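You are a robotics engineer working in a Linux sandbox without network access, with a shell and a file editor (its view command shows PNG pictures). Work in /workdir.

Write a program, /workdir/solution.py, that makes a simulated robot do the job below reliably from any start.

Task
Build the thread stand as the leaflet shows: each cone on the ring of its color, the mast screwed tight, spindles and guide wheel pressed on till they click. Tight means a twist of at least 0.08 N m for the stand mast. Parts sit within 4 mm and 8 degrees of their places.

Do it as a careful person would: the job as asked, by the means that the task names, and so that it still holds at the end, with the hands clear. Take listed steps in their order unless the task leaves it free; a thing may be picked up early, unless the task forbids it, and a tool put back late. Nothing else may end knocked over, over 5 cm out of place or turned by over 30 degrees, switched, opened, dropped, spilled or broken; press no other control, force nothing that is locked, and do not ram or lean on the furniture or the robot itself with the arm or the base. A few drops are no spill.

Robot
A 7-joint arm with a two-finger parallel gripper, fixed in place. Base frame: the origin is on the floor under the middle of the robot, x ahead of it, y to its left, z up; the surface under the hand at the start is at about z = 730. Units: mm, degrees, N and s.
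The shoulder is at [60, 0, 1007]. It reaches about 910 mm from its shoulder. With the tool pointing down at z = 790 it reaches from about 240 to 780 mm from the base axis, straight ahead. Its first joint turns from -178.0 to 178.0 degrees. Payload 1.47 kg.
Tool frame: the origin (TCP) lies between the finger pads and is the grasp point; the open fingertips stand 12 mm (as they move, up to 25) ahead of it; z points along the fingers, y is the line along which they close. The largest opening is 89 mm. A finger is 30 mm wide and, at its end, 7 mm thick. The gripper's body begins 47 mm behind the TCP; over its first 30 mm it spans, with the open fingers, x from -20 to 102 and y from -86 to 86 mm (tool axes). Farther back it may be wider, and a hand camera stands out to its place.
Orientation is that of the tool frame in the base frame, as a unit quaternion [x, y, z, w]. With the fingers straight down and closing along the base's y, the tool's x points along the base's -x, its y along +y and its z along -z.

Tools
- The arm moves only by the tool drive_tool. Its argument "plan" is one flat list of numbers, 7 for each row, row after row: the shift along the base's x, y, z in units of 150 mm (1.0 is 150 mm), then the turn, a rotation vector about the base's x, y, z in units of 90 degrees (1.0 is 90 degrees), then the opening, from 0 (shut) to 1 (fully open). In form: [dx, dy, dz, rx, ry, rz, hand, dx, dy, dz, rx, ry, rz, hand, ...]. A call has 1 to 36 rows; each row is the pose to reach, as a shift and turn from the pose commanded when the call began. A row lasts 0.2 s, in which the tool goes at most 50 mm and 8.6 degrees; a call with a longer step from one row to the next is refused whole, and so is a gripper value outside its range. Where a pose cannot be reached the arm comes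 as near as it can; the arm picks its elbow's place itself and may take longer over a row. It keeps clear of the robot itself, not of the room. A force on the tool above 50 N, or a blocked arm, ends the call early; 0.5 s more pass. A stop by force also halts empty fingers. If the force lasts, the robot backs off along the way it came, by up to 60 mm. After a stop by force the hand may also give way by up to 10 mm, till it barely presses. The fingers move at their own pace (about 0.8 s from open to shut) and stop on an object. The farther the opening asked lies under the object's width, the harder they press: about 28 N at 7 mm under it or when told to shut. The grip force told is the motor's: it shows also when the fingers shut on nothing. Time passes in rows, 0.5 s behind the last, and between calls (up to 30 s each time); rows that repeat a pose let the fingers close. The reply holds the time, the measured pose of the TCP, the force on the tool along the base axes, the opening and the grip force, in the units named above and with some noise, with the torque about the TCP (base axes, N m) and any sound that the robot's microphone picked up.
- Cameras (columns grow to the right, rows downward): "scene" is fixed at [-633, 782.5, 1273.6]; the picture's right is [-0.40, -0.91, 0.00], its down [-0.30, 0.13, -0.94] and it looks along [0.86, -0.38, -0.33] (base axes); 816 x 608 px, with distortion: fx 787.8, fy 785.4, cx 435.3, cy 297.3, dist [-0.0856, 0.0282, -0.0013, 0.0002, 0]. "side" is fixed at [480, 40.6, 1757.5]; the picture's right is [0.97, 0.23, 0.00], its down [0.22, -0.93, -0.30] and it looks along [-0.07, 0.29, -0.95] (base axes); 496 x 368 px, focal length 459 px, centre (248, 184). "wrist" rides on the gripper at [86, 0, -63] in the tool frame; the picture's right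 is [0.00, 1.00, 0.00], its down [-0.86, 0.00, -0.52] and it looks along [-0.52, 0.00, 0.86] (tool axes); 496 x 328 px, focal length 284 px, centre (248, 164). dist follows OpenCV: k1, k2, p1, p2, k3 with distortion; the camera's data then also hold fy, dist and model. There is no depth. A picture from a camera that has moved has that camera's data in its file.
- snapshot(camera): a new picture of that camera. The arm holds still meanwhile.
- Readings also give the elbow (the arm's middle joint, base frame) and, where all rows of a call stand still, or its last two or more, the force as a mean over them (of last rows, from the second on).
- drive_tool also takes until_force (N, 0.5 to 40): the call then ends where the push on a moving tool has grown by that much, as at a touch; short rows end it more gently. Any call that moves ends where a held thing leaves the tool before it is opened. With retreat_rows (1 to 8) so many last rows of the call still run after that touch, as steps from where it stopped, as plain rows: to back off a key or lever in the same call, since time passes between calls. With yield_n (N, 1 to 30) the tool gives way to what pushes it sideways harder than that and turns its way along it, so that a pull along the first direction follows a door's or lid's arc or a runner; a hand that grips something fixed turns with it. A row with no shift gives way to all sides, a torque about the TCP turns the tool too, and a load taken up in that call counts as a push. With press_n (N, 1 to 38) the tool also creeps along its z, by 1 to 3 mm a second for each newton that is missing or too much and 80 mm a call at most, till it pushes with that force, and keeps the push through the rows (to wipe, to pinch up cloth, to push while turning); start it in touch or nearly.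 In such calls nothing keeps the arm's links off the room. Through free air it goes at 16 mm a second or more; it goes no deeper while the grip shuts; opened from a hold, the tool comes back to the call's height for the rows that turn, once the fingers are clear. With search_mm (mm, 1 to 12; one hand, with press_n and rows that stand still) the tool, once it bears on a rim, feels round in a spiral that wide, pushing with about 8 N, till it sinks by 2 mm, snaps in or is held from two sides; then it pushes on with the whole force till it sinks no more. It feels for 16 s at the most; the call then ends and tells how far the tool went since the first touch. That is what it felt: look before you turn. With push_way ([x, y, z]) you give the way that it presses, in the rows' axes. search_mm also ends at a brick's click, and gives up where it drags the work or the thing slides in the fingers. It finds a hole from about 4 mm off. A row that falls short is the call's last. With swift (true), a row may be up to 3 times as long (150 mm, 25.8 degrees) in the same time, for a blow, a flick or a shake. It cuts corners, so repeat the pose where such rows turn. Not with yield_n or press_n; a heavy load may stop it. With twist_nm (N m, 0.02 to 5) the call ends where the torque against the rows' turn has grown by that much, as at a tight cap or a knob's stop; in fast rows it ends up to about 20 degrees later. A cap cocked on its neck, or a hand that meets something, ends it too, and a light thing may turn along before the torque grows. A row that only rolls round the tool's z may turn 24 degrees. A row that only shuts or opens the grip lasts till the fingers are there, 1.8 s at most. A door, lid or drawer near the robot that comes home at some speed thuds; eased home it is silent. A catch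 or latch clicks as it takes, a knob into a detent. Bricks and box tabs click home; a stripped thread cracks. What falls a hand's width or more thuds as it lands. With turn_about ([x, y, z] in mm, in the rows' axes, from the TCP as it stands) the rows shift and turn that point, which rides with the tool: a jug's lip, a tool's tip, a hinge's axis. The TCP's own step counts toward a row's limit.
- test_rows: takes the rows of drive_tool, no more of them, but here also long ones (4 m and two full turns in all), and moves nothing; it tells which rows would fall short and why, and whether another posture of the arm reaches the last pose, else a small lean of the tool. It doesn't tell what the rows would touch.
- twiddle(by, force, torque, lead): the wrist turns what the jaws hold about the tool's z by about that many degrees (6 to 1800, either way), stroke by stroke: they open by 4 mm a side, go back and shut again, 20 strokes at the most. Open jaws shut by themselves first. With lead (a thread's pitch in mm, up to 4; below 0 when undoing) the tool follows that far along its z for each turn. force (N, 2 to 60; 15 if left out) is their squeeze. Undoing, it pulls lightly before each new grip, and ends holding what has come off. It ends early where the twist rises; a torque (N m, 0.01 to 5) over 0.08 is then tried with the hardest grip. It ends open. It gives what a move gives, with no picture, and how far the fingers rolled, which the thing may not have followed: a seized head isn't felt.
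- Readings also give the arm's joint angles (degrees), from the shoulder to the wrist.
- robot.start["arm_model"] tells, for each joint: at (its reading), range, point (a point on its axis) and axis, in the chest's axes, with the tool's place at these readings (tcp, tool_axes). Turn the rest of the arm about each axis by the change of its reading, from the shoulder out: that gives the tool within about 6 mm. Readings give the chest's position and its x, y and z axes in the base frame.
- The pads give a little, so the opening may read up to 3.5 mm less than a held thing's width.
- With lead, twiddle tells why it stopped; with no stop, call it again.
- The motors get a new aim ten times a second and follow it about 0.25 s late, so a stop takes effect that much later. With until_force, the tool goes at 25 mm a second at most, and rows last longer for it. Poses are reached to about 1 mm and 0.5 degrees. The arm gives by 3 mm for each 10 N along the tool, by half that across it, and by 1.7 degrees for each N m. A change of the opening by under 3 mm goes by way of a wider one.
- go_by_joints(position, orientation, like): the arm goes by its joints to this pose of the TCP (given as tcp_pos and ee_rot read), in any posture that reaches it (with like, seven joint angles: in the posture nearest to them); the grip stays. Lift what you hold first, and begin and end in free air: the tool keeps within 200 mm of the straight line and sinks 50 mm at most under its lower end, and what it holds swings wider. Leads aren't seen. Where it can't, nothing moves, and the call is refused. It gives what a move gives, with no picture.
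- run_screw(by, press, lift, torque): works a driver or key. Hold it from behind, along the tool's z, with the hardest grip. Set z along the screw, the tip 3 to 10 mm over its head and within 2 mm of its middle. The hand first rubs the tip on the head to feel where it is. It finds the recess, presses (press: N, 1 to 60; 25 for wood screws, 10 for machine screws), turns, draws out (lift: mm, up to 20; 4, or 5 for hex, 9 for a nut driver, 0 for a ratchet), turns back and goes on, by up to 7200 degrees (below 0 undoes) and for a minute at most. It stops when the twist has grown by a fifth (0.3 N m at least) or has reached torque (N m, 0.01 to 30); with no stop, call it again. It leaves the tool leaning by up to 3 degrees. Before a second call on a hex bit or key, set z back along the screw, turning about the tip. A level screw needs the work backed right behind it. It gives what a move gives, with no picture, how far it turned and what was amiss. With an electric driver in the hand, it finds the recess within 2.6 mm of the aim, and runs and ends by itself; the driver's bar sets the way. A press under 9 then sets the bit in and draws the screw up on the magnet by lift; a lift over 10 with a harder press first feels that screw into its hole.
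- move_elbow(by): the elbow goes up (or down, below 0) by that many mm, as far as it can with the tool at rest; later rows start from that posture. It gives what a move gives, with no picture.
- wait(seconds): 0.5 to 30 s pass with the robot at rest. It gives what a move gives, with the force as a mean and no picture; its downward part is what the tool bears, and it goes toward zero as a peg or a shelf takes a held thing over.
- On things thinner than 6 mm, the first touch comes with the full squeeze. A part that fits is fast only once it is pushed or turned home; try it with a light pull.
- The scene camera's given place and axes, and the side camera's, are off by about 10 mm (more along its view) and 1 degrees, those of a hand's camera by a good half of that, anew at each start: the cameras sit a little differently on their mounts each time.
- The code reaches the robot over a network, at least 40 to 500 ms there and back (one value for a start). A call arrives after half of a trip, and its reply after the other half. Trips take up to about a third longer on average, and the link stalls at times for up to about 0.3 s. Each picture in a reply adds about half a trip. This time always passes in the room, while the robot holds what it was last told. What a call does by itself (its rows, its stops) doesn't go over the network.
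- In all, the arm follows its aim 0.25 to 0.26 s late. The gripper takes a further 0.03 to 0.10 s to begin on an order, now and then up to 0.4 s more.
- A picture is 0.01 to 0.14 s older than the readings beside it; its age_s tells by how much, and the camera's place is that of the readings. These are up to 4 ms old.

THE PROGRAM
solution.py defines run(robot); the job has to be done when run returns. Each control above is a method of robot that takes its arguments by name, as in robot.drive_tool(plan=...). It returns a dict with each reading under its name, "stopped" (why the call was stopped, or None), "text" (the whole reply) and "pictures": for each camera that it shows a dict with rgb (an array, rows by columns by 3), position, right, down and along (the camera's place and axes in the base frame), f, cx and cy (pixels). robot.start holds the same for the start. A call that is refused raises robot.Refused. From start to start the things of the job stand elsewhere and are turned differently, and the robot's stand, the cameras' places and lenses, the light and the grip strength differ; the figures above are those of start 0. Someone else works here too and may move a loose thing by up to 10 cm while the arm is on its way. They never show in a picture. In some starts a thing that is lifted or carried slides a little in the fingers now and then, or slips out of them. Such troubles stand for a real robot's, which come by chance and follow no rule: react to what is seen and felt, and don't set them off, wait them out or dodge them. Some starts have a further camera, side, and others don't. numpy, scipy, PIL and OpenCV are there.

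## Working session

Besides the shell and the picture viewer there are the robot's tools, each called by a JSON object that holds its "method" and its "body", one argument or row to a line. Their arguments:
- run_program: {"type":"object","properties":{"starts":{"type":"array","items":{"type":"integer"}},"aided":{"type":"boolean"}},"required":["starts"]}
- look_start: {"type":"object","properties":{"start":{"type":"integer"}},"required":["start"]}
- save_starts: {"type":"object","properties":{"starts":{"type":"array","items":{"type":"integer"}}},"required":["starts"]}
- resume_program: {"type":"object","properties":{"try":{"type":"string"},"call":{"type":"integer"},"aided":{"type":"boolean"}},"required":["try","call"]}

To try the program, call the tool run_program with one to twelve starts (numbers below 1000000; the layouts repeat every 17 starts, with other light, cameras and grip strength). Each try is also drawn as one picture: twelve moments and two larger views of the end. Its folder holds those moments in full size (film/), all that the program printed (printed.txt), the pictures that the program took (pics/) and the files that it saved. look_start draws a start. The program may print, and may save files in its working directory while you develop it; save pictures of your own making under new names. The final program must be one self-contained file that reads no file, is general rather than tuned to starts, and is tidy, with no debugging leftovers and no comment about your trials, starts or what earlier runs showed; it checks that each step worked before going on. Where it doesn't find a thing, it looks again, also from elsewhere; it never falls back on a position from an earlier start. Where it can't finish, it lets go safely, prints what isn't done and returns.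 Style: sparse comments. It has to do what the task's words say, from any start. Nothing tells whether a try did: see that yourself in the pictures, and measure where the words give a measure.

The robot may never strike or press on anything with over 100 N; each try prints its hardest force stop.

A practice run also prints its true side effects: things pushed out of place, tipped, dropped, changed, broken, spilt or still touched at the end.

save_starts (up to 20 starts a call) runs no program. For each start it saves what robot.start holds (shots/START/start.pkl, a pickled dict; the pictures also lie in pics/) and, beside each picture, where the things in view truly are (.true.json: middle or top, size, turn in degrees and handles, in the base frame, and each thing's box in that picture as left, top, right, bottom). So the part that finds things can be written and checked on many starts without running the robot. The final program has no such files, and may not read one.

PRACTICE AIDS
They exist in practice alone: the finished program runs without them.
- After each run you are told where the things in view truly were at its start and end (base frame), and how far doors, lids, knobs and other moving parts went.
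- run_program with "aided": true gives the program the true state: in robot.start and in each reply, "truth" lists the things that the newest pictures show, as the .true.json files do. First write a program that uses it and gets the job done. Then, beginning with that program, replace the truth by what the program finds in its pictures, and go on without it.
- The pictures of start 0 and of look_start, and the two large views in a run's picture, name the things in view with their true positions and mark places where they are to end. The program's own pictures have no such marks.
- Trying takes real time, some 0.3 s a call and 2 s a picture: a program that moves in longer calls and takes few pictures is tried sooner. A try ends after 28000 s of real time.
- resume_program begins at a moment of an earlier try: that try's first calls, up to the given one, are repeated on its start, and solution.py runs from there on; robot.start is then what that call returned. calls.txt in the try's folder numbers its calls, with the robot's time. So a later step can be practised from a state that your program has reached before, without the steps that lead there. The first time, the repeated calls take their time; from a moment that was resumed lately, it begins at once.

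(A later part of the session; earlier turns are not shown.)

```bash
cd /workdir; cat src/a_geometry.py src/b_arm.py
```

```text
"""Builds the thread stand: spindles, pads, holders, cones, retainers, mast, guide wheel.

The hand camera is calibrated on the base's rings. Parts are found by fitting their outlines to
several pictures, gripped where the hand is clear of everything else, stood upright if need be,
measured again in the hand, and checked on the stand before the next one is fetched.
Units are mm, degrees and N, in the robot's base frame.
"""
import collections
import contextlib
import functools
import itertools

import cv2
import numpy as np
from scipy.ndimage import gaussian_filter1d
from scipy.optimize import least_squares
from scipy.spatial.transform import Rotation

X, Y, Z = np.eye(3)
WIRE_SIDE = 2
BALL = 2.0


def unit(v):
    return v / np.maximum(np.linalg.norm(v, axis=-1, keepdims=True), 1e-9)


def norm(v):
    return float(np.linalg.norm(v))


def turn(vector):
    return Rotation.from_rotvec(vector, degrees=True).as_matrix()


def turn_between(first, second):
    return Rotation.from_matrix(second @ first.T).as_rotvec(degrees=True)


def angle(a, b):
    return np.degrees(np.arccos(np.clip((unit(a) * unit(b)).sum(axis=-1), -1, 1)))


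def bearing(v):
    return np.degrees(np.arctan2(v[..., 1], v[..., 0]))


def wrap(degrees, period=360):
    return (degrees + period / 2) % period - period / 2


def heading(degrees):
    a = np.radians(degrees)
    return np.stack([np.cos(a), np.sin(a), np.zeros_like(a)], axis=-1)


def frame(z, x=X):
    """Axes with the given z, and with x as near to the given x as can be."""
    z = unit(np.asarray(z, float))
    if norm(np.cross(z, x)) < 1e-6:
        x = Y if abs(z[1]) < 0.9 else Z
    x = unit(x - (x @ z) * z)
    return np.column_stack([x, np.cross(z, x), z])


def circle(z, radius, count, phase=0.0):
    """Points on a circle round the z axis, and their tangents."""
    a = phase + np.arange(count) * 360 / count
    return heading(a) * radius + Z * z, heading(a + 90)


def sphere(step):
    """Directions about so many degrees apart."""
    count = int(41253 / step ** 2)
    z = 1 - (2 * np.arange(count) + 1) / count
    return heading(np.arange(count) * 137.508) * np.sqrt(1 - z * z)[:, None] + np.outer(z, Z)


def segment(start, end, spacing):
    """Points along a line, and their tangents."""
    start, end = np.asarray(start, float), np.asarray(end, float)
    count = max(1, round(norm(end - start) / spacing))
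    share = (np.arange(count)[:, None] + 0.5) / count
    return start + share * (end - start), np.tile(unit(end - start), (count, 1))


class Pose:
    """A place and its axes, or a whole batch of them."""

    def __init__(self, p=(0, 0, 0), R=None):
        self.p = np.array(p, float)
        self.R = np.eye(3) if R is None else np.array(R, float)

    @classmethod
    def batch(cls, poses):
        return cls([pose.p for pose in poses], [pose.R for pose in poses])

    def __len__(self):
        return len(self.p)

    def __getitem__(self, index):
        return Pose(self.p[index], self.R[index])

    def __matmul__(self, other):
        return Pose(self.p + (self.R @ other.p[..., None])[..., 0], self.R @ other.R)

    @property
    def axis(self):
        return self.R[..., 2]

    @property
    def tilt(self):
        return angle(self.axis, Z)

    def inverse(self):
        back = np.swapaxes(self.R, -1, -2)
        return Pose(-(back @ self.p[..., None])[..., 0], back)

    def at(self, points):
        points = np.asarray(points, float)
        if points.ndim == 1:
            return self.R @ points + self.p
        return points @ np.swapaxes(self.R, -1, -2) + self.p[..., None, :]

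    def local(self, points):
        return (points - self.p) @ self.R

    def shifted(self, shift):
        return Pose(self.p + shift, self.R)

    def turned(self, vector, about):
        R = turn(vector)
        return Pose(about + R @ (self.p - about), R @ self.R)

    def toward(self, other, share):
        return Pose(self.p + share * (other.p - self.p), turn(share * turn_between(self.R, other.R)) @ self.R)


def same_pose(first, second, shift, degrees):
    return norm(first.p - second.p) < shift and norm(turn_between(first.R, second.R)) < degrees


class Shape:
    """A solid of revolution, given as (height, radius) corners above the middle of its foot.

    rims: its sharp circular edges. painted, black: the heights between which it is coloured, or black.
    leans: the tilts at which it can come to rest. grips: the heights at which it can be held.
    sure: the score in pictures from which it counts as seen.
    """

    period = 15

    def __init__(self, name, colour, outer, rims, leans, grips, bore=None, painted=None, black=None, sure=0.36):
        self.name, self.colour, self.rims, self.leans, self.grips = name, colour, rims, leans, grips
        self.outer = np.array(outer, float)
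        self.outer[:, 0] += np.arange(len(outer)) * 1e-4
        self.bore = np.array(bore or [(0, -9), (1, -9)], float)
        self.height, self.radius = self.outer.max(axis=0)
        self.painted, self.black, self.sure = painted or (0, self.height), black, sure
        self.mark, self.marked = ("dark", black) if black else (colour, self.painted)
        self.middle = Z * self.height / 2
        self.size = float(np.hypot(self.height / 2, self.radius))
        self.balls = self._fill()
        self._outlines = {}

    def radius_at(self, z):
        return np.interp(z, *self.outer.T)

    def depth(self, points):
        """How far points lie inside the material; below 0 outside."""
        r, z = np.hypot(points[..., 0], points[..., 1]), points[..., 2]
        wall = np.minimum(self.radius_at(z) - r, r - np.interp(z, *self.bore.T))
        return np.minimum(wall, np.minimum(z, self.height - z))

    def distance(self, points):
        """About how far points are from the part, its bore taken as filled."""
        r, z = np.hypot(points[..., 0], points[..., 1]), points[..., 2]
        beyond = np.maximum(-z, z - self.height)
        aside = r - self.radius_at(z)
        return np.where((beyond > 0) & (aside > 0), np.hypot(beyond, aside), np.maximum(beyond, aside))

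    def _fill(self):
        """Balls (x, y, z, radius) that stand in for the part where clearance is judged."""
        rings = [(z, self.radius_at(z) - BALL) for z in np.linspace(BALL, self.height - BALL, round(self.height / 4.5))]
        rings += [(z, inner) for z, r in (rings[0], rings[-1]) for inner in np.arange(r - 6, 3, -6)]
        points = np.vstack([circle(z, r, int(r * 1.2) + 3, phase=z * 40)[0] for z, r in rings])
        return np.c_[points, np.full(len(points), BALL)]

    def outline(self, pose, eye):
        """Edge points seen from the eye, their tangents, and the side that the paint lies on."""
        sight = eye - pose.at(self.middle)
        key = (round(angle(sight, pose.axis) / 4), round(np.log(norm(sight)) * 3))
        if key not in self._outlines:
            slant = np.radians(key[0] * 4)
            eye = self.middle + np.exp(key[1] / 3) * np.array([np.sin(slant), 0, np.cos(slant)])
            self._outlines[key] = self._outline(eye)
        points, tangents, sides = self._outlines[key]
        R = frame(pose.axis, sight)
        return points @ R.T + pose.p, tangents @ R.T, sides

    def _outline(self, eye):
        pieces = [circle(z, r, int(np.clip(r * 2.2, 20, 44))) for z, r in self.rims]
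        for (z0, r0), (z1, r1) in zip(self.outer, self.outer[1:]):
            cosine = (r0 + (r1 - r0) / (z1 - z0) * (eye[2] - z0)) / max(eye[0], 1e-6)
            if z1 - z0 > 3 and abs(cosine) < 1:
                for way in heading(np.degrees(np.arccos(cosine)) * np.array([-1, 1])):
                    pieces.append(segment(way * r0 + Z * z0, way * r1 + Z * z1, max(3, self.height / 30)))
        points, tangents = (np.vstack(part) for part in zip(*pieces))
        rays = unit(eye - points)
        steps = np.arange(0.8, 2 * self.size, 0.8)
        seen = self.depth(points[:, None] + rays[:, None] * steps[:, None]).max(axis=1) < 0.2
        points, tangents, rays = points[seen], tangents[seen], rays[seen]
        across = unit(np.cross(tangents, rays))
        steps = np.arange(2 * self.size, -2 * self.size, -0.8)
        sides = np.zeros(len(points))
        for side in (-1, 1):
            probes = (points + side * across)[:, None] + rays[:, None] * steps[:, None]
            inside = self.depth(probes) > 0
            z = probes[np.arange(len(points)), inside.argmax(axis=1), 2]
            sides += side * (inside.any(axis=1) & (z >= self.painted[0]) & (z <= self.painted[1]))
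        return points, tangents, sides


class Wheel(Shape):
    """A hub with six spokes along its x axis and every 60 degrees, a wire rim and eyelets."""

    RIM, EYELETS, WIRE, LEVEL = 51.3, 56.7, 1.5, 3.6
    period = 60

    def __init__(self):
        super().__init__("guide wheel", None, [(0, 10.8), (24, 10.8)], [(24, 10.8)], leans=(), grips=(19, 14), sure=0.3)
        pieces = [circle(self.LEVEL, self.RIM, 72, phase=2.5)]
        for way in heading(np.arange(6) * 60):
            pieces.append(segment(way * 17 + Z * self.LEVEL, way * 47 + Z * self.LEVEL, 3.5))
        self.wires = tuple(np.vstack(part) for part in zip(*pieces))
        points = np.vstack([self.wires[0], circle(self.LEVEL, self.EYELETS + 3, 6)[0]])
        self.balls = np.vstack([self.balls, np.c_[points, np.full(len(points), BALL)]])

    def outline(self, pose, eye):
        wires = pose.at(self.wires[0]), self.wires[1] @ pose.R.T, np.full(len(self.wires[0]), WIRE_SIDE)
        return tuple(np.concatenate(pair) for pair in zip(super().outline(pose, eye), wires))


class Drawing:
    """Flat lines whose look doesn't depend on where they are seen from."""

    middle = np.zeros(3)

    def __init__(self, colour, pieces):
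        self.colour = colour
        self.points, self.tangents = (np.vstack([piece[i] for piece in pieces]) for i in range(2))
        self.sides = np.concatenate([np.full(len(points), side) for points, _, side in pieces])

    def outline(self, pose, eye):
        return pose.at(self.points), self.tangents @ pose.R.T, self.sides


def ring_edges(station):
    inner, outer = (circle(0, radius, 44) for radius in RING_RADII)
    return [(inner[0] + station, inner[1], 1), (outer[0] + station, outer[1], -1)]


def cone_shape(colour):
    outer = [(0, 24.8), (4.9, 24.8), (9.3, 27.8), (74.5, 19.2), (76.6, 17), (76.6, 11.6), (85, 11.6)]
    rims = [(0, 17), (0, 24.8), (4.9, 24.8), (9.3, 27.8), (74.5, 19.2), (76.6, 11.6), (85, 11.6), (85, 8.4)]
    return Shape(colour + " cone", colour, outer, rims, leans=(14, 98), grips=(58, 42, 22),
                 bore=[(0, 17), (85, 8.4)], painted=(5, 76.7))


def lines(ends, spacing, side):
    return [(*segment(start, end, spacing), side) for start, end in ends]


SPINDLE = Shape("spindle", None, [(0, 3), (1, 3.6), (13, 3.6), (13, 7), (15, 7), (16, 4.7), (131, 4.7), (133, 3.4)],
                [(0, 3), (13.5, 6.9), (131, 4.7)], leans=(91,), grips=(112, 80, 55), black=(20, 125), sure=0.45)
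PAD = Shape("felt pad", "dark", [(0, 27), (10, 27)], [(0.5, 27), (10, 27), (0, 7.5), (10, 7.5)],
            leans=(20, 90), grips=(5, 7.5), bore=[(0, 7.5), (10, 7.5)])
HOLDER = Shape("cone holder", "red", [(0, 14.8), (39, 11.3), (40, 10.5)], [(0, 14.8), (39.8, 10.6), (0, 5.1), (40, 5.1)],
               leans=(25, 95, 180), grips=(28, 18), bore=[(0, 5.1), (40, 5.1)])
RETAINER = Shape("retainer", None, [(0, 13.3), (8.5, 13.3), (14, 9)],
                 [(0, 13.3), (8.5, 13.3), (14, 9), (0, 5), (14, 5)],
                 leans=(39, 90, 180), grips=(5, 6.5, 3), bore=[(0, 5), (14, 5)])
MAST = Shape("mast", None, [(0, 9.5), (15.4, 9.5), (15.4, 5.2), (150, 5.2), (150, 12.2), (177.5, 12.2), (177.5, 4), (190.5, 4)],
             [(0, 9.5), (15.4, 9.5), (150, 12.2), (177.5, 12.2), (190, 3.8)], leans=(89,), grips=(164,),
             black=(153, 175), sure=0.42)
WHEEL = Wheel()
COLOURS = ("blue", "gold", "green")
CONES = {colour: cone_shape(colour) for colour in COLOURS}

# The base's frame lies in the middle of its top, with x toward the blue ring.
BASE_RADIUS, BASE_HEIGHT, BOARD_HEIGHT, RACK_HEIGHT, SPINDLE_PIN = 98.0, 20.0, 11.0, 16.0, 13.0
TABLE_HEIGHT, THREAD_PITCH = 730.0, 1.25
RING_RADII, RACK_HALF = (22.2, 35.7), np.array([62.0, 11.5])
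STATIONS = {colour: 58 * heading(120 * i) for i, colour in enumerate(COLOURS)}
STUD = circle(15, 6, 12)[0]
BASE = Drawing("vivid", [edge for station in STATIONS.values() for edge in ring_edges(station)])

# The board's frame lies in the middle of its top, with y toward the leaflet.
BOARD_HALF = np.array([360.0, 150.0])
BOARD_CORNERS = np.array([[-1, -1, 0], [1, -1, 0], [1, 1, 0], [-1, 1, 0]]) * [*BOARD_HALF, 0]
BOARD = Drawing(None, lines(zip(BOARD_CORNERS, np.roll(BOARD_CORNERS, 1, axis=0)), 10, 0))

# The leaflet is an A3 card; its frame lies in the middle of its lower edge.
LEAFLET_HALF, LEAFLET_LENGTH, LEAFLET_SLOPE = 210.0, 297.0, 60.0
LEAFLET = Drawing(None, lines([((-201, y, 0), (201, y, 0)) for y in (3, 95, 182)]
                              + [((x, 8, 0), (x, 182, 0)) for x in (-205, 0, 205)]
                              + [((x, 95, 0), (x, 182, 0)) for x in (-100.5, 100.5)], 7, WIRE_SIDE))

# entry: how far over its home a part meets its post. drop: how far over its home it may be let go.
Seat = collections.namedtuple("Seat", "shape home entry drop tolerance")


def seats():
    """Each part's place on the base, in the leaflet's order."""
    stations = [STATIONS[colour] for colour in ("blue", "green", "gold")]
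    cones = [CONES[colour] for colour in ("blue", "green", "gold")]
    top, on_pad, on_cone = SPINDLE.height - SPINDLE_PIN, PAD.height, PAD.height + cones[0].height
    return ([Seat(SPINDLE, Pose(at - Z * SPINDLE_PIN), SPINDLE_PIN, 0, 0.5) for at in stations]
            + [Seat(PAD, Pose(at), top, 90, 1.0) for at in stations]
            + [Seat(HOLDER, Pose(at + Z * on_pad), top - on_pad, 75, 0.6) for at in stations]
            + [Seat(cone, Pose(at + Z * on_pad), top - on_pad, 24, 1.2) for cone, at in zip(cones, stations)]
            + [Seat(RETAINER, Pose(at + Z * on_cone), top - on_cone, 6, 0.6) for at in stations]
            + [Seat(MAST, Pose(Z * 4), 13, 0, 0.6), Seat(WHEEL, Pose(Z * 181.7), 13, 0, 0.6)])


SEATS = seats()
COUNTS = collections.Counter(seat.shape for seat in SEATS)


class Chain:
    """The arm's joints, from the model that the robot gives of itself."""

    FREE = [0, 1, 3, 4, 5]

    def __init__(self, start):
        model = start["arm_model"]
        chest = Pose(start["chest position"], np.transpose(start["chest axes"]))
        self.rest, self.limits = np.array(model["at"]), np.array(model["range"])
        self.points, self.axes = chest.at(model["point"]), unit(np.array(model["axis"]) @ chest.R.T)
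        self.tool = chest @ Pose(model["tcp"], np.transpose(model["tool_axes"]))
        self.shoulder = self.points[0]

    def forward(self, joints):
        """The tool's poses, and each joint's axis and point, for rows of joint angles."""
        link, axes, points = Pose(), [], []
        for axis, point, change in zip(self.axes, self.points, (joints - self.rest).T):
            R = turn(change[:, None] * axis)
            link = link @ Pose(point - R @ point, R)
            axes.append(link.R @ axis)
            points.append(link.at(point))
        return link @ self.tool, np.stack(axes, axis=1), np.stack(points, axis=1)

    def may_reach(self, goals):
        """A quick test that rules out goals for which the wrist would be too far off."""
        wrist = self.tool.local(self.points[5])
        upper, fore = norm(self.points[3] - self.points[1]), norm(self.points[5] - self.points[3])
        apart = np.linalg.norm(goals.p + goals.axis * wrist[2] - self.shoulder, axis=1)
        return apart < upper + fore + norm(wrist[:2])

    def solve(self, goals):
        """Joint angles with the elbow upright, the joints' places, and which goals are well in reach."""
        joints = np.tile([0.0, 0, 0, 75, 0, 75, 0], (len(goals), 1))
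        joints[:, 0] = bearing(goals.p - 250 * goals.axis - self.shoulder)
        for _ in range(16):
            tool, axes, points = self.forward(joints)
            error = np.c_[goals.p - tool.p, 250 * (goals.axis - tool.axis)]
            axes, levers = axes[:, self.FREE], tool.p[:, None] - points[:, self.FREE]
            J = np.concatenate([np.cross(axes, levers), 250 * np.cross(axes, tool.axis[:, None])], axis=2)
            step = np.degrees(np.linalg.solve(J @ J.transpose(0, 2, 1) + 60 * np.eye(5), J @ error[..., None]))
            joints[:, self.FREE] += step[..., 0] / np.maximum(1, np.abs(step).max(axis=1) / 25)
        tool, _, points = self.forward(joints)
        joints[:, 6] = bearing(np.einsum("ni,nij->nj", goals.R[..., 0], tool.R))
        reached = np.linalg.norm(error, axis=1) < 1
        reached &= ((joints > self.limits[:, 0] + 12) & (joints < self.limits[:, 1] - 12)).all(axis=1)
        reached &= (joints[:, 3] > 38) & (np.abs(joints[:, 4]) < 110) & (joints[:, 5] > -50)
        return joints, points, reached


FULL_OPENING = 89.1


def fingertip(gap):
    """How far the fingertips stand ahead of the TCP; the fingers swing forward as they shut."""
    return np.sqrt(55 ** 2 - (gap / 2 - 9.03) ** 2) - 29.6


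def hand_boxes(gap):
    """The hand as boxes in the tool's frame: low corner, high corner, spacing of points on them."""
    tip, y = fingertip(gap), gap / 2
    finger = [((-15, y, tip - 14), (15, y + 7, tip), 5), ((-15, y, tip - 42), (15, y + 14, tip - 14), 7),
              ((-12, y, tip - 60), (12, y + 24, tip - 40), 9), ((-10, 20, -95), (10, y + 42, tip - 52), 12)]
    other = [((a[0], -b[1], a[2]), (b[0], -a[1], b[2]), spacing) for a, b, spacing in finger]
    body = [((-23, -52, -80), (23, 52, -47), 10), ((-38, -52, -152), (38, 52, -80), 16),
            ((-60, -20, -123), (-20, 20, -78), 14), ((72, -17, -100), (112, 17, -60), 12),
            ((30, -6, -128), (80, 6, -85), 14), ((-50, -50, -300), (50, 50, -152), 25)]
    return finger + other + body


def pitch_shows(shape, held):
    """The hand camera looks along the gap, so it tells a held rod's pitch only if it sees the rod's foot."""
    return shape.size < 60 or -38 < np.degrees(np.arctan2(held.p[0] - 86, held.p[2] + 63)) < -3


@functools.lru_cache(maxsize=None)
def hand_corners(gap):
    return np.array([corner for low, high, _ in hand_boxes(gap) for corner in itertools.product(*zip(low, high))])


@functools.lru_cache(maxsize=None)
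def hand_balls(gap):
    """Balls on the hand's surface; the sparser they stand, the larger they are."""
    balls = []
    for low, high, spacing in hand_boxes(gap):
        lines = [np.linspace(a, b, int(np.ceil((b - a) / spacing)) + 1) for a, b in zip(low, high)]
        points = np.array(list(itertools.product(*lines)))
        points = points[((points == low) | (points == high)).any(axis=1)]
        balls.append(np.c_[points, np.full(len(points), (spacing - 5) * 0.6)])
    return np.vstack(balls)


def straight(start, end, step=45.0):
    count = int(max(norm(end.p - start.p) / step, norm(turn_between(start.R, end.R)) / 7.8)) + 1
    return [start.toward(end, (i + 1) / count) for i in range(count)]


class Arm:
    """Sends rows to the robot, and keeps track of the commanded pose that rows count from."""

    def __init__(self, robot):
        self.robot, self.chain = robot, Chain(robot.start)
        self.read(robot.start)
        self.opening = self.gap
        self.resume()

    def read(self, reply):
        self.tool = Pose(reply["tcp_pos"], Rotation.from_quat(reply["ee_rot"]).as_matrix())
        self.joints = np.array(reply["joint angles"])
        self.gap, self.force = reply["finger_gap"], np.array(reply["contact_force"])
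        self.stopped, self.text = reply["stopped"], reply["text"]

    def resume(self):
        self.aim, self.doubt = self.tool, 20.0

    def plan(self, poses):
        """Rows for as many of the poses as fit in one call, and how many those are."""
        rows, last, count = [], np.zeros(6), 0
        for pose in poses:
            row = np.r_[(pose.p - self.aim.p) / 150, turn_between(self.aim.R, pose.R) / 90]
            pieces = int(max(norm((row - last)[:3]) * 150 / 49, norm((row - last)[3:]) * 90 / 8.4)) + 1
            if len(rows) + pieces > 36:
                break
            rows += list(np.linspace(last, row, pieces + 1)[1:])
            last, count = row, count + 1
        hand = np.clip(self.opening / FULL_OPENING, 0, 1)
        return np.c_[rows, np.full(len(rows), hand)].round(6).ravel().tolist(), count

    def can_follow(self, poses):
        return "would fall short" not in self.robot.test_rows(plan=self.plan(poses)[0])

    def follow(self, poses, **options):
        """Goes through the poses; False if something ended that early."""
        while poses:
            plan, count = self.plan(poses)
            self.read(self.robot.drive_tool(plan=plan, **options))
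            if self.stopped or "out of reach" in self.text:
                self.resume()
                return False
            self.doubt += 0.02 + norm(poses[count - 1].p - self.aim.p) / 400
            self.aim, poses = poses[count - 1], poses[count:]
        self.aim = self.aim.toward(self.tool, self.doubt / (self.doubt + 1))
        self.doubt /= self.doubt + 1
        return True

    def retrace(self, poses):
        """Goes back a little along the poses that led here."""
        here = np.argmin([norm(pose.p - self.tool.p) + norm(turn_between(pose.R, self.tool.R)) for pose in poses])
        self.follow(poses[max(here - 4, 0):max(here, 1)][::-1])

    def move(self, goal, step=45.0, **options):
        return self.follow(straight(self.aim, goal, step) + [goal], **options)

    def lower(self, goal):
        """Goes down slowly; False if the hand or its load met something."""
        near = goal.shifted(Z * min(7, self.aim.p[2] - goal.p[2]))
        return self.follow(straight(self.aim, near, 20) + straight(near, goal, 2.5), until_force=5)

    def align(self, goal, point, tolerance, height_tolerance=2.0):
        """Every move ends a little off, so this nudges the tool till a point that rides with it is in place."""
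        for attempt in range(14):
            miss, leeway = self.tool.at(point) - goal.at(point), 1 + attempt / 12
            if norm(miss[:2]) < tolerance * leeway and abs(miss[2]) < height_tolerance * leeway:
                break
            if norm(self.force) > 4.5 or not self.follow([goal.shifted(Z * 0.05 * (-1) ** attempt)]):
                break

    def press(self, force, rows, give_way=False):
        """Creeps straight down till it pushes with that force; True if something clicked."""
        sideways = self.force * [1, 1, 0]
        shift = unit(sideways) * min(0.3 * norm(sideways), 0.9) * (give_way and norm(sideways) > 1.2)
        plan = self.plan([self.aim.shifted(shift)] * rows)[0]
        self.read(self.robot.drive_tool(plan=plan, press_n=force, push_way=[0, 0, -1]))
        self.resume()
        return any(sound in self.text for sound in ("snap", "click"))

    def twiddle(self, by, torque):
        reply = self.robot.twiddle(by=by, force=15, torque=torque, lead=np.sign(by) * THREAD_PITCH)
        self.read(reply)
        self.resume()
        self.opening = self.gap

    def unwind(self):
        """Brings the elbow upright again, with the tool ending where it is."""
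        joints = self.chain.solve(Pose.batch([self.aim]))[0][0]
        quaternion = Rotation.from_matrix(self.aim.R).as_quat()
        self.read(self.robot.go_by_joints(position=self.aim.p.tolist(), orientation=quaternion.tolist(),
                                          like=joints.tolist()))
        self.resume()

    def set_opening(self, opening):
        self.opening = opening
        self.read(self.robot.drive_tool(plan=self.plan([self.aim] * 2)[0]))
```

```bash
cd /workdir; cat src/c_pictures.py src/d_bench.py
```

```text
# Hue, its tolerance, and the saturations between which a pixel begins to count.
PAINTS = {"red": (8, 12, 0.38, 0.52), "gold": (41, 12, 0.44, 0.58), "green": (130, 32, 0.18, 0.32),
          "blue": (221, 25, 0.25, 0.42)}


def ramp(value, zero, one):
    return np.clip((value - zero) / (one - zero), 0, 1)


def blur(image, sigma):
    return cv2.GaussianBlur(image, (0, 0), sigma)


def sample(image, pixels):
    """The image at a two-dimensional array of pixel places."""
    return cv2.remap(image, pixels.astype(np.float32), None, cv2.INTER_LINEAR, borderMode=cv2.BORDER_REPLICATE)


def camera_pose(picture):
    axes = np.transpose([picture["right"], picture["down"], picture["along"]])
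    return Pose(picture["position"], Rotation.from_matrix(axes).as_matrix())


class View:
    """A picture and the camera's pose; for the hand camera also the hand, which hides some of it."""

    def __init__(self, picture, camera, white=1.0, hand=None, gap=0.0):
        self.camera, self.hand, self.gap = camera, hand, gap
        self.f, self.centre = picture["f"], np.array([picture["cx"], picture["cy"]]) - 0.5
        self.rgb = (picture["rgb"] / white).astype(np.float32)
        self.size = np.array(self.rgb.shape[1::-1])
        if "dist" in picture:
            lens = np.array([[self.f, 0, self.centre[0]], [0, picture.get("fy", self.f), self.centre[1]], [0, 0, 1]])
            ideal = np.array([[self.f, 0, self.centre[0]], [0, self.f, self.centre[1]], [0, 0, 1]])
            self.rgb = cv2.undistort(self.rgb, lens, np.array(picture["dist"], float), None, ideal)
        self._paints = {}

    def project(self, points):
        local = self.camera.local(points)
        return local[..., :2] / np.maximum(local[..., 2:], 1) * self.f + self.centre

    def rays(self, pixels):
        return np.c_[(pixels - self.centre) / self.f, np.ones(len(pixels))] @ self.camera.R.T

    def normals(self, points, tangents):
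        along = unit(self.project(points + 0.1 * tangents) - self.project(points))
        return np.c_[-along[:, 1], along[:, 0]]

    def free(self):
        """1 where the picture shows something other than the hand."""
        mask = np.zeros(self.size[::-1], np.float32)
        mask[3:-3, 3:-3] = 1
        for low, high, _ in hand_boxes(self.gap)[:8] if self.hand is not None else []:
            corners = np.array(list(itertools.product(*zip(np.subtract(low, 1), np.add(high, 1)))))
            corners[:, 2] = np.maximum(corners[:, 2], -65)
            cv2.fillConvexPoly(mask, cv2.convexHull(self.project(self.hand.at(corners)).astype(np.int32)), 0)
        return mask

    def shows(self, points):
        return sample(self.free, self.project(points)[None])[0] > 0.9

    def free_of(self, things):
        """1 where the picture shows neither the hand nor any of those things."""
        mask = self.free.copy()
        for thing in things:
            if self.camera.local(thing.points)[:, 2].min() > 30:
                cv2.fillConvexPoly(mask, cv2.convexHull(self.project(thing.points).astype(np.int32)), 0)
        return cv2.erode(mask, np.ones((7, 7)))

    def paint(self, colour):
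        """How well each pixel has that colour, from 0 to 1."""
        if colour not in self._paints:
            hue, saturation, value = cv2.split(cv2.cvtColor(blur(self.rgb, 0.7), cv2.COLOR_RGB2HSV))
            if colour == "vivid":
                match = np.max([self.paint(each) for each in COLOURS], axis=0)
            elif colour == "dark":
                match = ramp(value / np.percentile(value, 80), 0.72, 0.56) * ramp(saturation, 0.36, 0.24)
            else:
                middle, spread, low, high = PAINTS[colour]
                match = ramp(abs(wrap(hue - middle)), 1.5 * spread, spread) * ramp(saturation, low, high)
                match *= ramp(value, 20, 40)
            self._paints[colour] = match.astype(np.float32)
        return self._paints[colour]

    def grain(self):
        """The way that edges run at each pixel, as a doubled angle, and how clearly."""
        smooth = blur(self.rgb, 0.8)
        dx, dy = (cv2.Sobel(smooth, -1, *order, scale=1 / 8) for order in ((1, 0), (0, 1)))
        xx, yy, xy = ((a * b).mean(axis=2) for a, b in ((dx, dx), (dy, dy), (dx, dy)))
        return blur(np.dstack([xx - yy, 2 * xy]) / (xx + yy + 9)[..., None], 0.7)

    def agreement(self, colour, outline, shifts):
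        """For each shift of an outline: how well the picture bears it out, and how much of it shows."""
        points, tangents, sides = outline
        normals = self.normals(points, tangents)
        pixels = self.project(points + shifts[:, None])
        weights = sample(self.free, pixels)
        doubled = np.c_[normals[:, 0] ** 2 - normals[:, 1] ** 2, 2 * normals.prod(axis=1)]
        score = (sample(self.grain, pixels) * doubled).sum(axis=2)
        if colour:
            inward = 2 * normals * sides[:, None]
            contrast = sample(self.paint(colour), pixels + inward) - sample(self.paint(colour), pixels - inward)
            score = np.where(abs(sides) == 1, 0.4 * score + 0.6 * contrast, score)
        return (score * weights).sum(axis=1) / len(points), weights.mean(axis=1)

    def edges(self, colour, outline, span):
        """Looks across an outline for edges. Gives the outline's points, normals, edge pixels and weights."""
        points, tangents, sides = outline
        pixels, normals = self.project(points), self.normals(points, tangents)
        offsets = np.arange(-span - 3, span + 3.1, 0.5)
        line = pixels[:, None] + normals[:, None] * offsets[:, None]
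        beside = normals[:, None, ::-1] * [1, -1]
        profile = sum(sample(self.rgb, line + k * beside) for k in (-1, 0, 1)) / 3
        slope = np.linalg.norm(gaussian_filter1d(profile, 1.3, axis=1, order=1), axis=2) * 2
        wires = sides == WIRE_SIDE
        if wires.any():
            width = Wheel.WIRE * self.f / norm(points.mean(axis=0) - self.camera.p)
            slope[wires] = gaussian_filter1d(slope[wires], 2 * width + 1, axis=1)
        merit = np.sqrt(slope) * np.exp(-0.5 * (offsets / span) ** 2) * (abs(offsets) <= span)
        if colour:
            paint = sample(self.paint(colour), line)
            rise = (np.roll(paint, -4, axis=1) - np.roll(paint, 4, axis=1)) * sides[:, None]
            merit *= np.where(abs(sides[:, None]) == 1, np.clip(rise, 0.25, 0.7), 1)
        merit *= (slope >= np.roll(slope, 1, axis=1)) & (slope >= np.roll(slope, -1, axis=1))
        best, rows = np.clip(merit.argmax(axis=1), 1, len(offsets) - 2), np.arange(len(points))
        before, peak, after = (slope[rows, best + k] for k in (-1, 0, 1))
        found = pixels + normals * (offsets[best] + 0.25 * (after - before) / (2 * peak - before - after + 1e-6))[:, None]
        weights = ramp(peak, 3, 14) * (merit.max(axis=1) > 0) * (sample(self.free, found[None])[0] > 0.9)
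        keep = (weights > 0) & self.shows(points)
        return points[keep], normals[keep], found[keep], weights[keep]


def visible_outline(shape, pose, view, others=()):
    """The part of a shape's outline that the other things don't hide."""
    points, tangents, sides = shape.outline(pose, view.camera.p)
    lengths = np.linalg.norm(view.camera.p - points, axis=1)
    rays = (view.camera.p - points) / lengths[:, None]
    seen = np.ones(len(points), bool)
    for other in others:
        along = ((other.middle - points) * rays).sum(axis=1)
        near = np.linalg.norm(points + along[:, None] * rays - other.middle, axis=1) < other.shape.size + 2
        if near.any():
            steps = along[near, None] + np.arange(-other.shape.size, other.shape.size, 3)
            probes = other.pose.local(points[near, None] + rays[near, None] * steps[..., None])
            seen[near] &= ~((other.shape.distance(probes) < 1.5) & (steps > 5)).any(axis=1)
    return points[seen], tangents[seen], sides[seen]


def in_sight(shape, pose, view, others, within):
    """The share of the outline that shows in the view; none if it is farther off than given."""
    if norm(pose.p - view.camera.p) > within or view.camera.local(pose.p)[2] < 60:
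        return 0.0
    points = visible_outline(shape, pose, view, others)[0]
    return view.shows(points).sum() / len(shape.outline(pose, view.camera.p)[0]) if len(points) else 0.0


def scan(shape, pose, shifts, views, others=()):
    """How well the views bear out the shape at each shift from the pose, from about 0 to 1."""
    total, weight = np.zeros(len(shifts)), np.zeros(len(shifts))
    for view in views:
        outline = visible_outline(shape, pose, view, others)
        if len(outline[0]) > 8:
            stride = 1 if len(shifts) == 1 else len(outline[0]) // 50 + 1
            score, share = view.agreement(shape.colour, [part[::stride] for part in outline], shifts)
            unhidden = len(outline[0]) / len(shape.outline(pose, view.camera.p)[0])
            total, weight = total + score * unhidden, weight + share * unhidden
    return total / (weight + 0.15)


def match(shape, pose, views, others=()):
    return float(scan(shape, pose, np.zeros((1, 3)), views, others)[0])


def fit(shape, pose, views, others=(), slack=(8, 8, 8, 15, 15, 15), axes=np.eye(3), spans=(5, 3, 2), about=None):
    """Moves a pose till the outline lies on the edges in the views.

    The slack tells how far the given pose may be off, along and round the given axes.
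    """
    start, pivot = pose, shape.middle if about is None else pose.local(about)
    stiffness = np.kron(np.eye(2), axes.T) / np.array(slack, float)[:, None]
    for span in spans:
        found = [(view, *view.edges(shape.colour, outline, span)) for view in views
                 if len((outline := visible_outline(shape, pose, view, others))[0])]
        found = [(view, pose.local(points), *rest) for view, points, *rest in found]
        for tolerance in np.array([0.8, 0.5, 0.3, 0.25]) * span:
            centre = pose.at(pivot)
            rows = [stiffness]
            misses = [stiffness @ np.r_[start.at(pivot) - centre, turn_between(pose.R, start.R)]]
            for view, local, normals, edges, weights in found:
                points = pose.at(local)
                pixels, depth = view.project(points), view.camera.local(points)[:, 2:]
                miss = ((edges - pixels) * normals).sum(axis=1)
                pull = np.c_[view.f * normals, -((pixels - view.centre) * normals).sum(axis=1)] / depth
                pull = pull @ view.camera.R.T
                trust = np.sqrt(weights) / (1 + (miss / tolerance / 1.5) ** 2) / 1.5
                rows.append(np.c_[pull, np.radians(np.cross(points - centre, pull))] * trust[:, None])
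                misses.append(miss * trust)
            step = np.linalg.lstsq(np.vstack(rows), np.concatenate(misses), rcond=None)[0]
            pose = pose.turned(step[3:], centre).shifted(step[:3])
    return pose


def find_rings(view, height, centre, reach):
    """The best place for the base's three rings at that height, and how well they show."""
    cell = 3.0
    line = np.arange(-reach, reach + 1, cell)
    x, y = np.meshgrid(centre[0] + line, centre[1] + line)
    pixels = view.project(np.dstack([x, y, np.full_like(x, height)]))
    r = np.hypot(*np.mgrid[-15:16, -15:16]) * cell
    ring, white = (r > RING_RADII[0]) & (r < RING_RADII[1]), (r < RING_RADII[0] - 5) | ((r > 40) & (r < 45))
    kernel = (ring / ring.sum() - white / white.sum()).astype(np.float32)
    free = sample(view.free, pixels)
    rings = {colour: cv2.dilate(cv2.filter2D(sample(view.paint(colour), pixels) * free, -1, kernel), None)
             for colour in COLOURS}
    best = -1.0, None
    for yaw in range(0, 360, 4):
        R = turn(Z * yaw)
        scores = [np.roll(rings[colour], -np.round(R @ STATIONS[colour] / cell).astype(int)[1::-1], axis=(0, 1))
                  for colour in COLOURS]
        score = 0.7 * np.mean(scores, axis=0) + 0.3 * np.min(scores, axis=0)
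        at = np.unravel_index(blur(score, 1).argmax(), score.shape)
        if score[at] > best[0]:
            best = float(score[at]), Pose([x[at], y[at], height], R)
    return best


def calibrate(views, mount, base, others):
    """Fits the camera's pose on the hand, and the base's place and turn, to the rings in several views."""
    def model(x):
        camera = mount @ Pose(x[:3], turn(x[3:6]))
        for view in views:
            view.camera = view.hand @ camera
        return camera, base.turned(Z * x[8], base.p).shifted([*x[6:8], 0])

    def misses(x):
        pose = model(x)[1]
        return np.concatenate([((view.project(pose.at(local)) - edges) * normals).sum(axis=1) * weights
                               for view, local, normals, edges, weights in found])

    def residuals(x, scale):
        miss = misses(x)
        return np.r_[np.sign(miss) * scale * np.sqrt(np.log1p((miss / scale) ** 2)), x[:3] / 2, 3 * x[3:6]]

    x = np.zeros(9)
    for span in (12, 6, 3, 2):
        pose = model(x)[1]
        found = [(view, *view.edges(BASE.colour, visible_outline(BASE, pose, view, others), span)) for view in views
                 if in_sight(BASE, pose, view, others, 520) > 0.4]
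        found = [(view, pose.local(points), *rest) for view, points, *rest in found]
        x = least_squares(residuals, x, args=(span / 4,), x_scale="jac").x
    return *model(x), float(np.median(abs(misses(x))))


class Thing:
    """A part and the views that show it.

    held, home: its pose in the hand, and on the base once seated. perched: it is on its post, but not home.
    """

    def __init__(self, shape, pose, score=1.0, views=()):
        self.shape, self.pose, self.score, self.views = shape, pose, score, list(views)
        self.held = self.width = self.home = None
        self.lost = self.perched = self.fastened = self.stayed = False

    @property
    def middle(self):
        return self.pose.at(self.shape.middle)

    @property
    def points(self):
        return self.pose.at(self.shape.balls[:, :3])

    def distance(self, points):
        return self.shape.distance(self.pose.local(points))

    def overlaps(self, others, depth=1.5):
        return any(norm(self.middle - other.middle) < self.shape.size + other.shape.size
                   and min(self.distance(other.points).min(), other.distance(self.points).min()) < -depth
                   for other in others)


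def grid(reach, step):
    line = np.arange(-reach, reach + 0.1, step)
    return np.array([[x, y, 0] for y in line for x in line])


def peaks(scores, places, least):
    found = (scores == cv2.dilate(scores, np.ones((9, 9)))) & (scores > least)
    return list(zip(scores[found], places[found]))


def ranked(shape, trials, views, others):
    """Each pose at the best of its shifts, the one that the views bear out best first."""
    found = []
    for pose, shifts in trials:
        scores = scan(shape, pose, shifts, views, others)
        found.append((scores.max(), pose.shifted(shifts[scores.argmax()])))
    return [pose for _, pose in sorted(found, key=lambda pair: -pair[0])]


def best_views(point, views, count):
    showing = [view for view in views if view.shows(point + grid(12, 12)).mean() > 0.5]
    return sorted(showing, key=lambda view: norm(view.camera.p - point))[:count]


def resting(shape, R, place, floor):
    """The pose with those axes that has its middle over the place and touches the floor."""
    heights, radii = shape.outer.T
    sag = ((heights - shape.height / 2) * R[2, 2] - radii * np.hypot(R[2, 0], R[2, 1])).min()
    return Pose(np.r_[place[:2], floor - sag] - R @ shape.middle, R)


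def leaning(lean, yaw):
    return turn(Z * yaw) @ turn(Y * lean)


def reversed_end_for_end(shape, pose):
    return pose @ Pose(Z * shape.height, turn(Y * 180))


class Bench:
    """What is known of the workplace: where the board, base, rack, leaflet and parts are."""

    def __init__(self, base):
        self.base, self.things, self.rack = base, [], None
        self.board = base @ Pose([-20, 0, -BASE_HEIGHT], turn(Z * -90))
        self.leaflet = self.board @ Pose([0, 165, -6], turn(X * LEAFLET_SLOPE))

    def locate_fixtures(self, views):
        self.board = self._locate(BOARD, self.board, views, grid(120, 5), (0, -3, 3))
        shifts = np.array([[x, y, 0] for x in range(-120, 121, 5) for y in range(-30, 91, 3)])
        self.leaflet = self._locate(LEAFLET, self.leaflet, views, shifts, range(-10, 11, 2))

    def _locate(self, drawing, guess, views, shifts, yaws):
        trials = [(guess.turned(Z * yaw, guess.p), shifts @ self.board.R.T) for yaw in yaws]
        return fit(drawing, ranked(drawing, trials, views, ())[0], views, slack=(9, 9, 0.01, 0.01, 0.01, 3))

    def locate_rack(self):
        feet = np.array([thing.pose.p for thing in self.loose(SPINDLE) if thing.pose.tilt < 9])
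        if self.rack is None and len(feet) == 3:
            self.rack = Pose(feet.mean(axis=0), frame(Z, feet[1] - feet[0]))

    def move_base(self, base):
        self.base = base
        for thing in self.seated():
            thing.pose = base @ thing.home

    def others(self, *but):
        return [thing for thing in self.things if not thing.lost and thing not in but]

    def loose(self, shape=None):
        return [thing for thing in self.others() if thing.home is None and shape in (None, thing.shape)]

    def seated(self):
        return [thing for thing in self.things if thing.home is not None]

    def missing(self, shape):
        return COUNTS[shape] - sum(thing.shape is shape for thing in self.others())

    def floor(self, points, margin=0.0):
        """The height of the table, board, rack or base under each point."""
        top = self.board.p[2]
        on_board = (np.abs(self.board.local(points)[..., :2]) < BOARD_HALF + margin).all(axis=-1)
        height = np.where(on_board, top, top - BOARD_HEIGHT)
        if self.rack is not None:
            inside = np.abs(self.rack.local(points)[..., :2]) < RACK_HALF + 2 * margin
            height = np.where(inside.all(axis=-1), top + RACK_HEIGHT, height)
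        radius = np.linalg.norm((points - self.base.p)[..., :2], axis=-1)
        return np.where(radius < BASE_RADIUS + 2 * margin, self.base.p[2], height)

    def standing_height(self, shape, points):
        """The height of an upright part's foot; a spindle only stands with its pin in the rack or the base."""
        if shape is SPINDLE:
            return np.maximum(self.floor(points), self.board.p[2] + RACK_HEIGHT) - SPINDLE_PIN
        return self.floor(points)

    def on_base(self, thing):
        return np.linalg.norm((thing.points - self.base.p)[:, :2], axis=1).min() < BASE_RADIUS - 10

    def on_table(self, points):
        place, card = self.board.local(points), self.leaflet.local(points)
        behind_leaflet = (np.abs(card[..., 0]) < LEAFLET_HALF) & (card[..., 2] < 0)
        return (np.abs(place[..., :2] - [0, 60]) < [560, 330]).all(axis=-1) & ~behind_leaflet

    def hints(self, shape, views, centre, reach, axis):
        """Places for the middle of the shape that are worth a closer look, with their scores."""
        step, tile = 3, 24
        count = int(np.ceil(2 * reach / step / tile))
        line = (np.arange(count * tile) - count * tile / 2) * step
        places = np.dstack([*np.meshgrid(line, line), np.zeros((len(line), len(line)))]) + centre
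        places[..., 2] = self.standing_height(shape, places) if axis[2] > 0.5 else self.floor(places)
        places[..., 2] += shape.height / 2 if axis[2] > 0.5 else shape.radius
        if shape.colour:
            pixels = [view.project(places) for view in views]
            free = [sample(view.free, at) for view, at in zip(views, pixels)]
            total = sum(sample(view.paint(shape.colour), at) * shown for view, at, shown in zip(views, pixels, free))
            scores = blur(total / (sum(free) + 0.3), shape.radius / step / 2)
        else:
            scores = np.zeros(places.shape[:2], np.float32)
            for i, j in itertools.product(range(0, len(line), tile), repeat=2):
                block = places[i:i + tile, j:j + tile].reshape(-1, 3)
                middle, R = block.mean(axis=0), frame(axis)
                if self.on_table(block).any():
                    near = sorted(views, key=lambda view: norm(view.camera.p - middle))[:5]
                    tried = Pose(middle - R @ shape.middle, R)
                    scores[i:i + tile, j:j + tile] = scan(shape, tried, block - middle, near).reshape(tile, tile)
        scores *= self.on_table(places) & (np.linalg.norm((places - self.base.p)[..., :2], axis=-1) > 14)
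        return peaks(scores, places, 0.15)

    def blots(self, shape, views, centre, reach):
        """Places at any height that have the shape's paint or black in all views, with their scores."""
        step, (low, high) = 3, shape.marked
        line = np.arange(-reach, reach + 1, step)
        places = np.dstack([*np.meshgrid(line, line), np.zeros((len(line), len(line)))]) + centre
        floor, width = self.floor(places), 2 * shape.radius_at((low + high) / 2)
        alike = [other for other in self.others() if other.shape.mark == shape.mark]
        masks = [view.free_of(alike) for view in views]
        patch = np.ones([int(width / step) + 5] * 2)
        heights, layers = self.board.p[2] + np.arange(-6, 115, 6), []
        for places[..., 2] in heights:
            pixels = [view.project(places) for view in views]
            free = [sample(mask, at) for mask, at in zip(masks, pixels)]
            total = sum(sample(view.paint(shape.mark), at) * shown for view, at, shown in zip(views, pixels, free))
            narrow = cv2.morphologyEx(total / (sum(free) + 0.7), cv2.MORPH_TOPHAT, patch) * (places[..., 2] > floor)
            layers.append(blur(narrow, width / step / 4) * np.sqrt(abs(blur(narrow, max(high - low, width) / step / 4))))
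        places[..., 2] = heights[np.argmax(layers, axis=0)]
        return peaks(np.max(layers, axis=0) * self.on_table(places), places, 0.06)

    def tumbled(self, shape, place, views, others):
        """The likeliest poses, of any tilt, that have the shape's paint or black at the place."""
        views, (low, high) = best_views(place, views, 3), shape.marked
        others = [other for other in others if norm(other.middle - place) < 200]
        shifts = np.vstack([grid(3 if shape.black else 9, 3) + Z * lift for lift in range(-12, 13, 4)])
        poses = [Pose(place - axis * (low + high) / 2, frame(axis)) for axis in sphere(np.clip(330 / shape.size, 4, 14))]
        poses = [pose for pose in poses if self.afloat(Thing(shape, pose), ()) > -20]
        poses = ranked(shape, [(pose, shifts) for pose in poses], views, others)[:5]
        poses += [reversed_end_for_end(shape, pose) for pose in poses]
        poses = [pose @ Pose(R=turn(Z * spin)) for pose in poses for spin in (range(0, 60, 10) if shape is WHEEL else [0])]
        slides = np.arange(-0.4, 0.4, 0.015) * (high - low)
        return ranked(shape, [(pose, np.outer(slides, pose.axis)) for pose in poses], views, others)[:3]

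    def examine(self, shape, place, views, others, guesses=()):
        """The shape in the posture near that place, or near one of the guesses, that the views bear out best."""
        views = best_views(place, views, 4)
        others = [other for other in others if norm(other.middle - place) < 200]
        shifts = grid(max(9, min(shape.size * 0.4, 21)) // 3 * 3, 3)
        postures = [(0, yaw) for yaw in (range(0, 60, 10) if shape is WHEEL else [0])]
        for lean in shape.leans:
            step = 360 if lean == 180 else 45 if lean < 45 else 6 if shape.size > 60 else 20
            postures += [(lean, yaw) for yaw in range(0, 360, step)]
        floors = np.unique(self.floor(place + circle(0, min(shape.size, 25), 8)[0]))
        trials = [(resting(shape, leaning(lean, yaw), place, floor), shifts) for lean, yaw in postures
                  for floor in ([self.standing_height(shape, place)] if shape is SPINDLE and lean == 0 else floors)]
        poses = ranked(shape, trials, views, others)
        poses = [pose for pose in poses if not Thing(shape, pose).overlaps(others, 4)] or poses
        poses = [*poses[:3], *[pose for pose in poses[3:] if pose.tilt < 1][:len(floors)], *guesses]
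        found = [self.refine(shape, pose, views, others) for pose in poses]
        best = max(found, key=lambda thing: thing.score)
        if shape not in (PAD, WHEEL):
            found.append(self.refine(shape, reversed_end_for_end(shape, best.pose), views, others))
        return max(found, key=lambda thing: thing.score + 0.02 * (thing.pose.tilt < 1) - thing.overlaps(others))

    def afloat(self, thing, others):
        """How far a thing is from resting on the floor or on another; below 0 if it is sunk in the floor."""
        points = thing.points
        gap = (points[:, 2] - BALL - self.floor(points)).min()
        gap += SPINDLE_PIN * (thing.shape is SPINDLE and thing.pose.tilt < 9)
        return min([gap] + [max(other.distance(points).min() - BALL, 2) for other in others])

    def refine(self, shape, pose, views, others):
        """The thing that the views show near that pose, laid flat on the floor where it nearly is."""
        pose = fit(shape, pose, views, others, slack=(8, 8, 4, 15, 15, 15))
        if shape is PAD and pose.tilt > 100:
            pose = reversed_end_for_end(shape, pose)
        middle, standing = pose.at(shape.middle), shape is SPINDLE and pose.tilt < 9
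        afloat = self.afloat(Thing(shape, pose), others)
        score = match(shape, pose, views, others) - np.clip(0.04 * (abs(afloat) - 1.5), 0, 0.15)
        for lean in [0] + [lean for lean in shape.leans if lean > 80]:
            if abs(pose.tilt - lean) < 9:
                axis = leaning(lean, bearing(pose.axis))[:, 2]
                floor = self.standing_height(shape, middle) if standing else self.floor(middle)
                flat = resting(shape, frame(axis, pose.R[:, 0]), middle, floor)
                flat = fit(shape, flat, views, others, slack=(8, 8, 0.01, 0.01, 0.01, 15), spans=(3, 2))
                if (flat_score := match(shape, flat, views, others)) > score - 0.06:
                    pose, score = flat, flat_score
        if shape.black and views:
            core = pose.at(segment(*np.outer(shape.black, Z), 4)[0])
            dark = max((sample(view.paint("dark"), view.project(core)[None]) * view.shows(core)).mean() for view in views)
            score *= ramp(dark, 0.1, 0.5)
        return Thing(shape, pose, score, views)

    def search(self, shape, views, centre, reach, fallen=False):
        """Things of that shape that aren't known yet, the clearest first."""
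        known, found, wanted = self.others(), [], self.missing(shape)
        if fallen and shape.mark:
            hints = self.blots(shape, views, centre, reach)
        else:
            axes = [Z, *heading(np.arange(0, 180, 45))] if fallen and shape.leans else [Z]
            hints = [hint for axis in axes for hint in self.hints(shape, views, centre, reach, axis)]
        places = [place for _, place in sorted(hints, key=lambda pair: -pair[0])
                  if all(other.distance(place) > 2 for other in known)]
        for place in places:
            clear = [thing for thing in found if thing.score > 0.5 and not thing.overlaps(known)]
            if len(found) == 2 * wanted + 4 or (fallen and len(clear) == wanted):
                break
            if all(thing.distance(place) > 2 or thing.score < 0.5 for thing in found):
                guesses = self.tumbled(shape, place, views, known) if fallen else []
                place = guesses[0].at(shape.middle) if guesses and shape.black else place
                found.append(self.examine(shape, place, views, known, guesses))
        kept = []
        for thing in sorted(found, key=lambda thing: -thing.score):
            if not thing.overlaps(known + kept):
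                kept.append(thing)
        return kept
```

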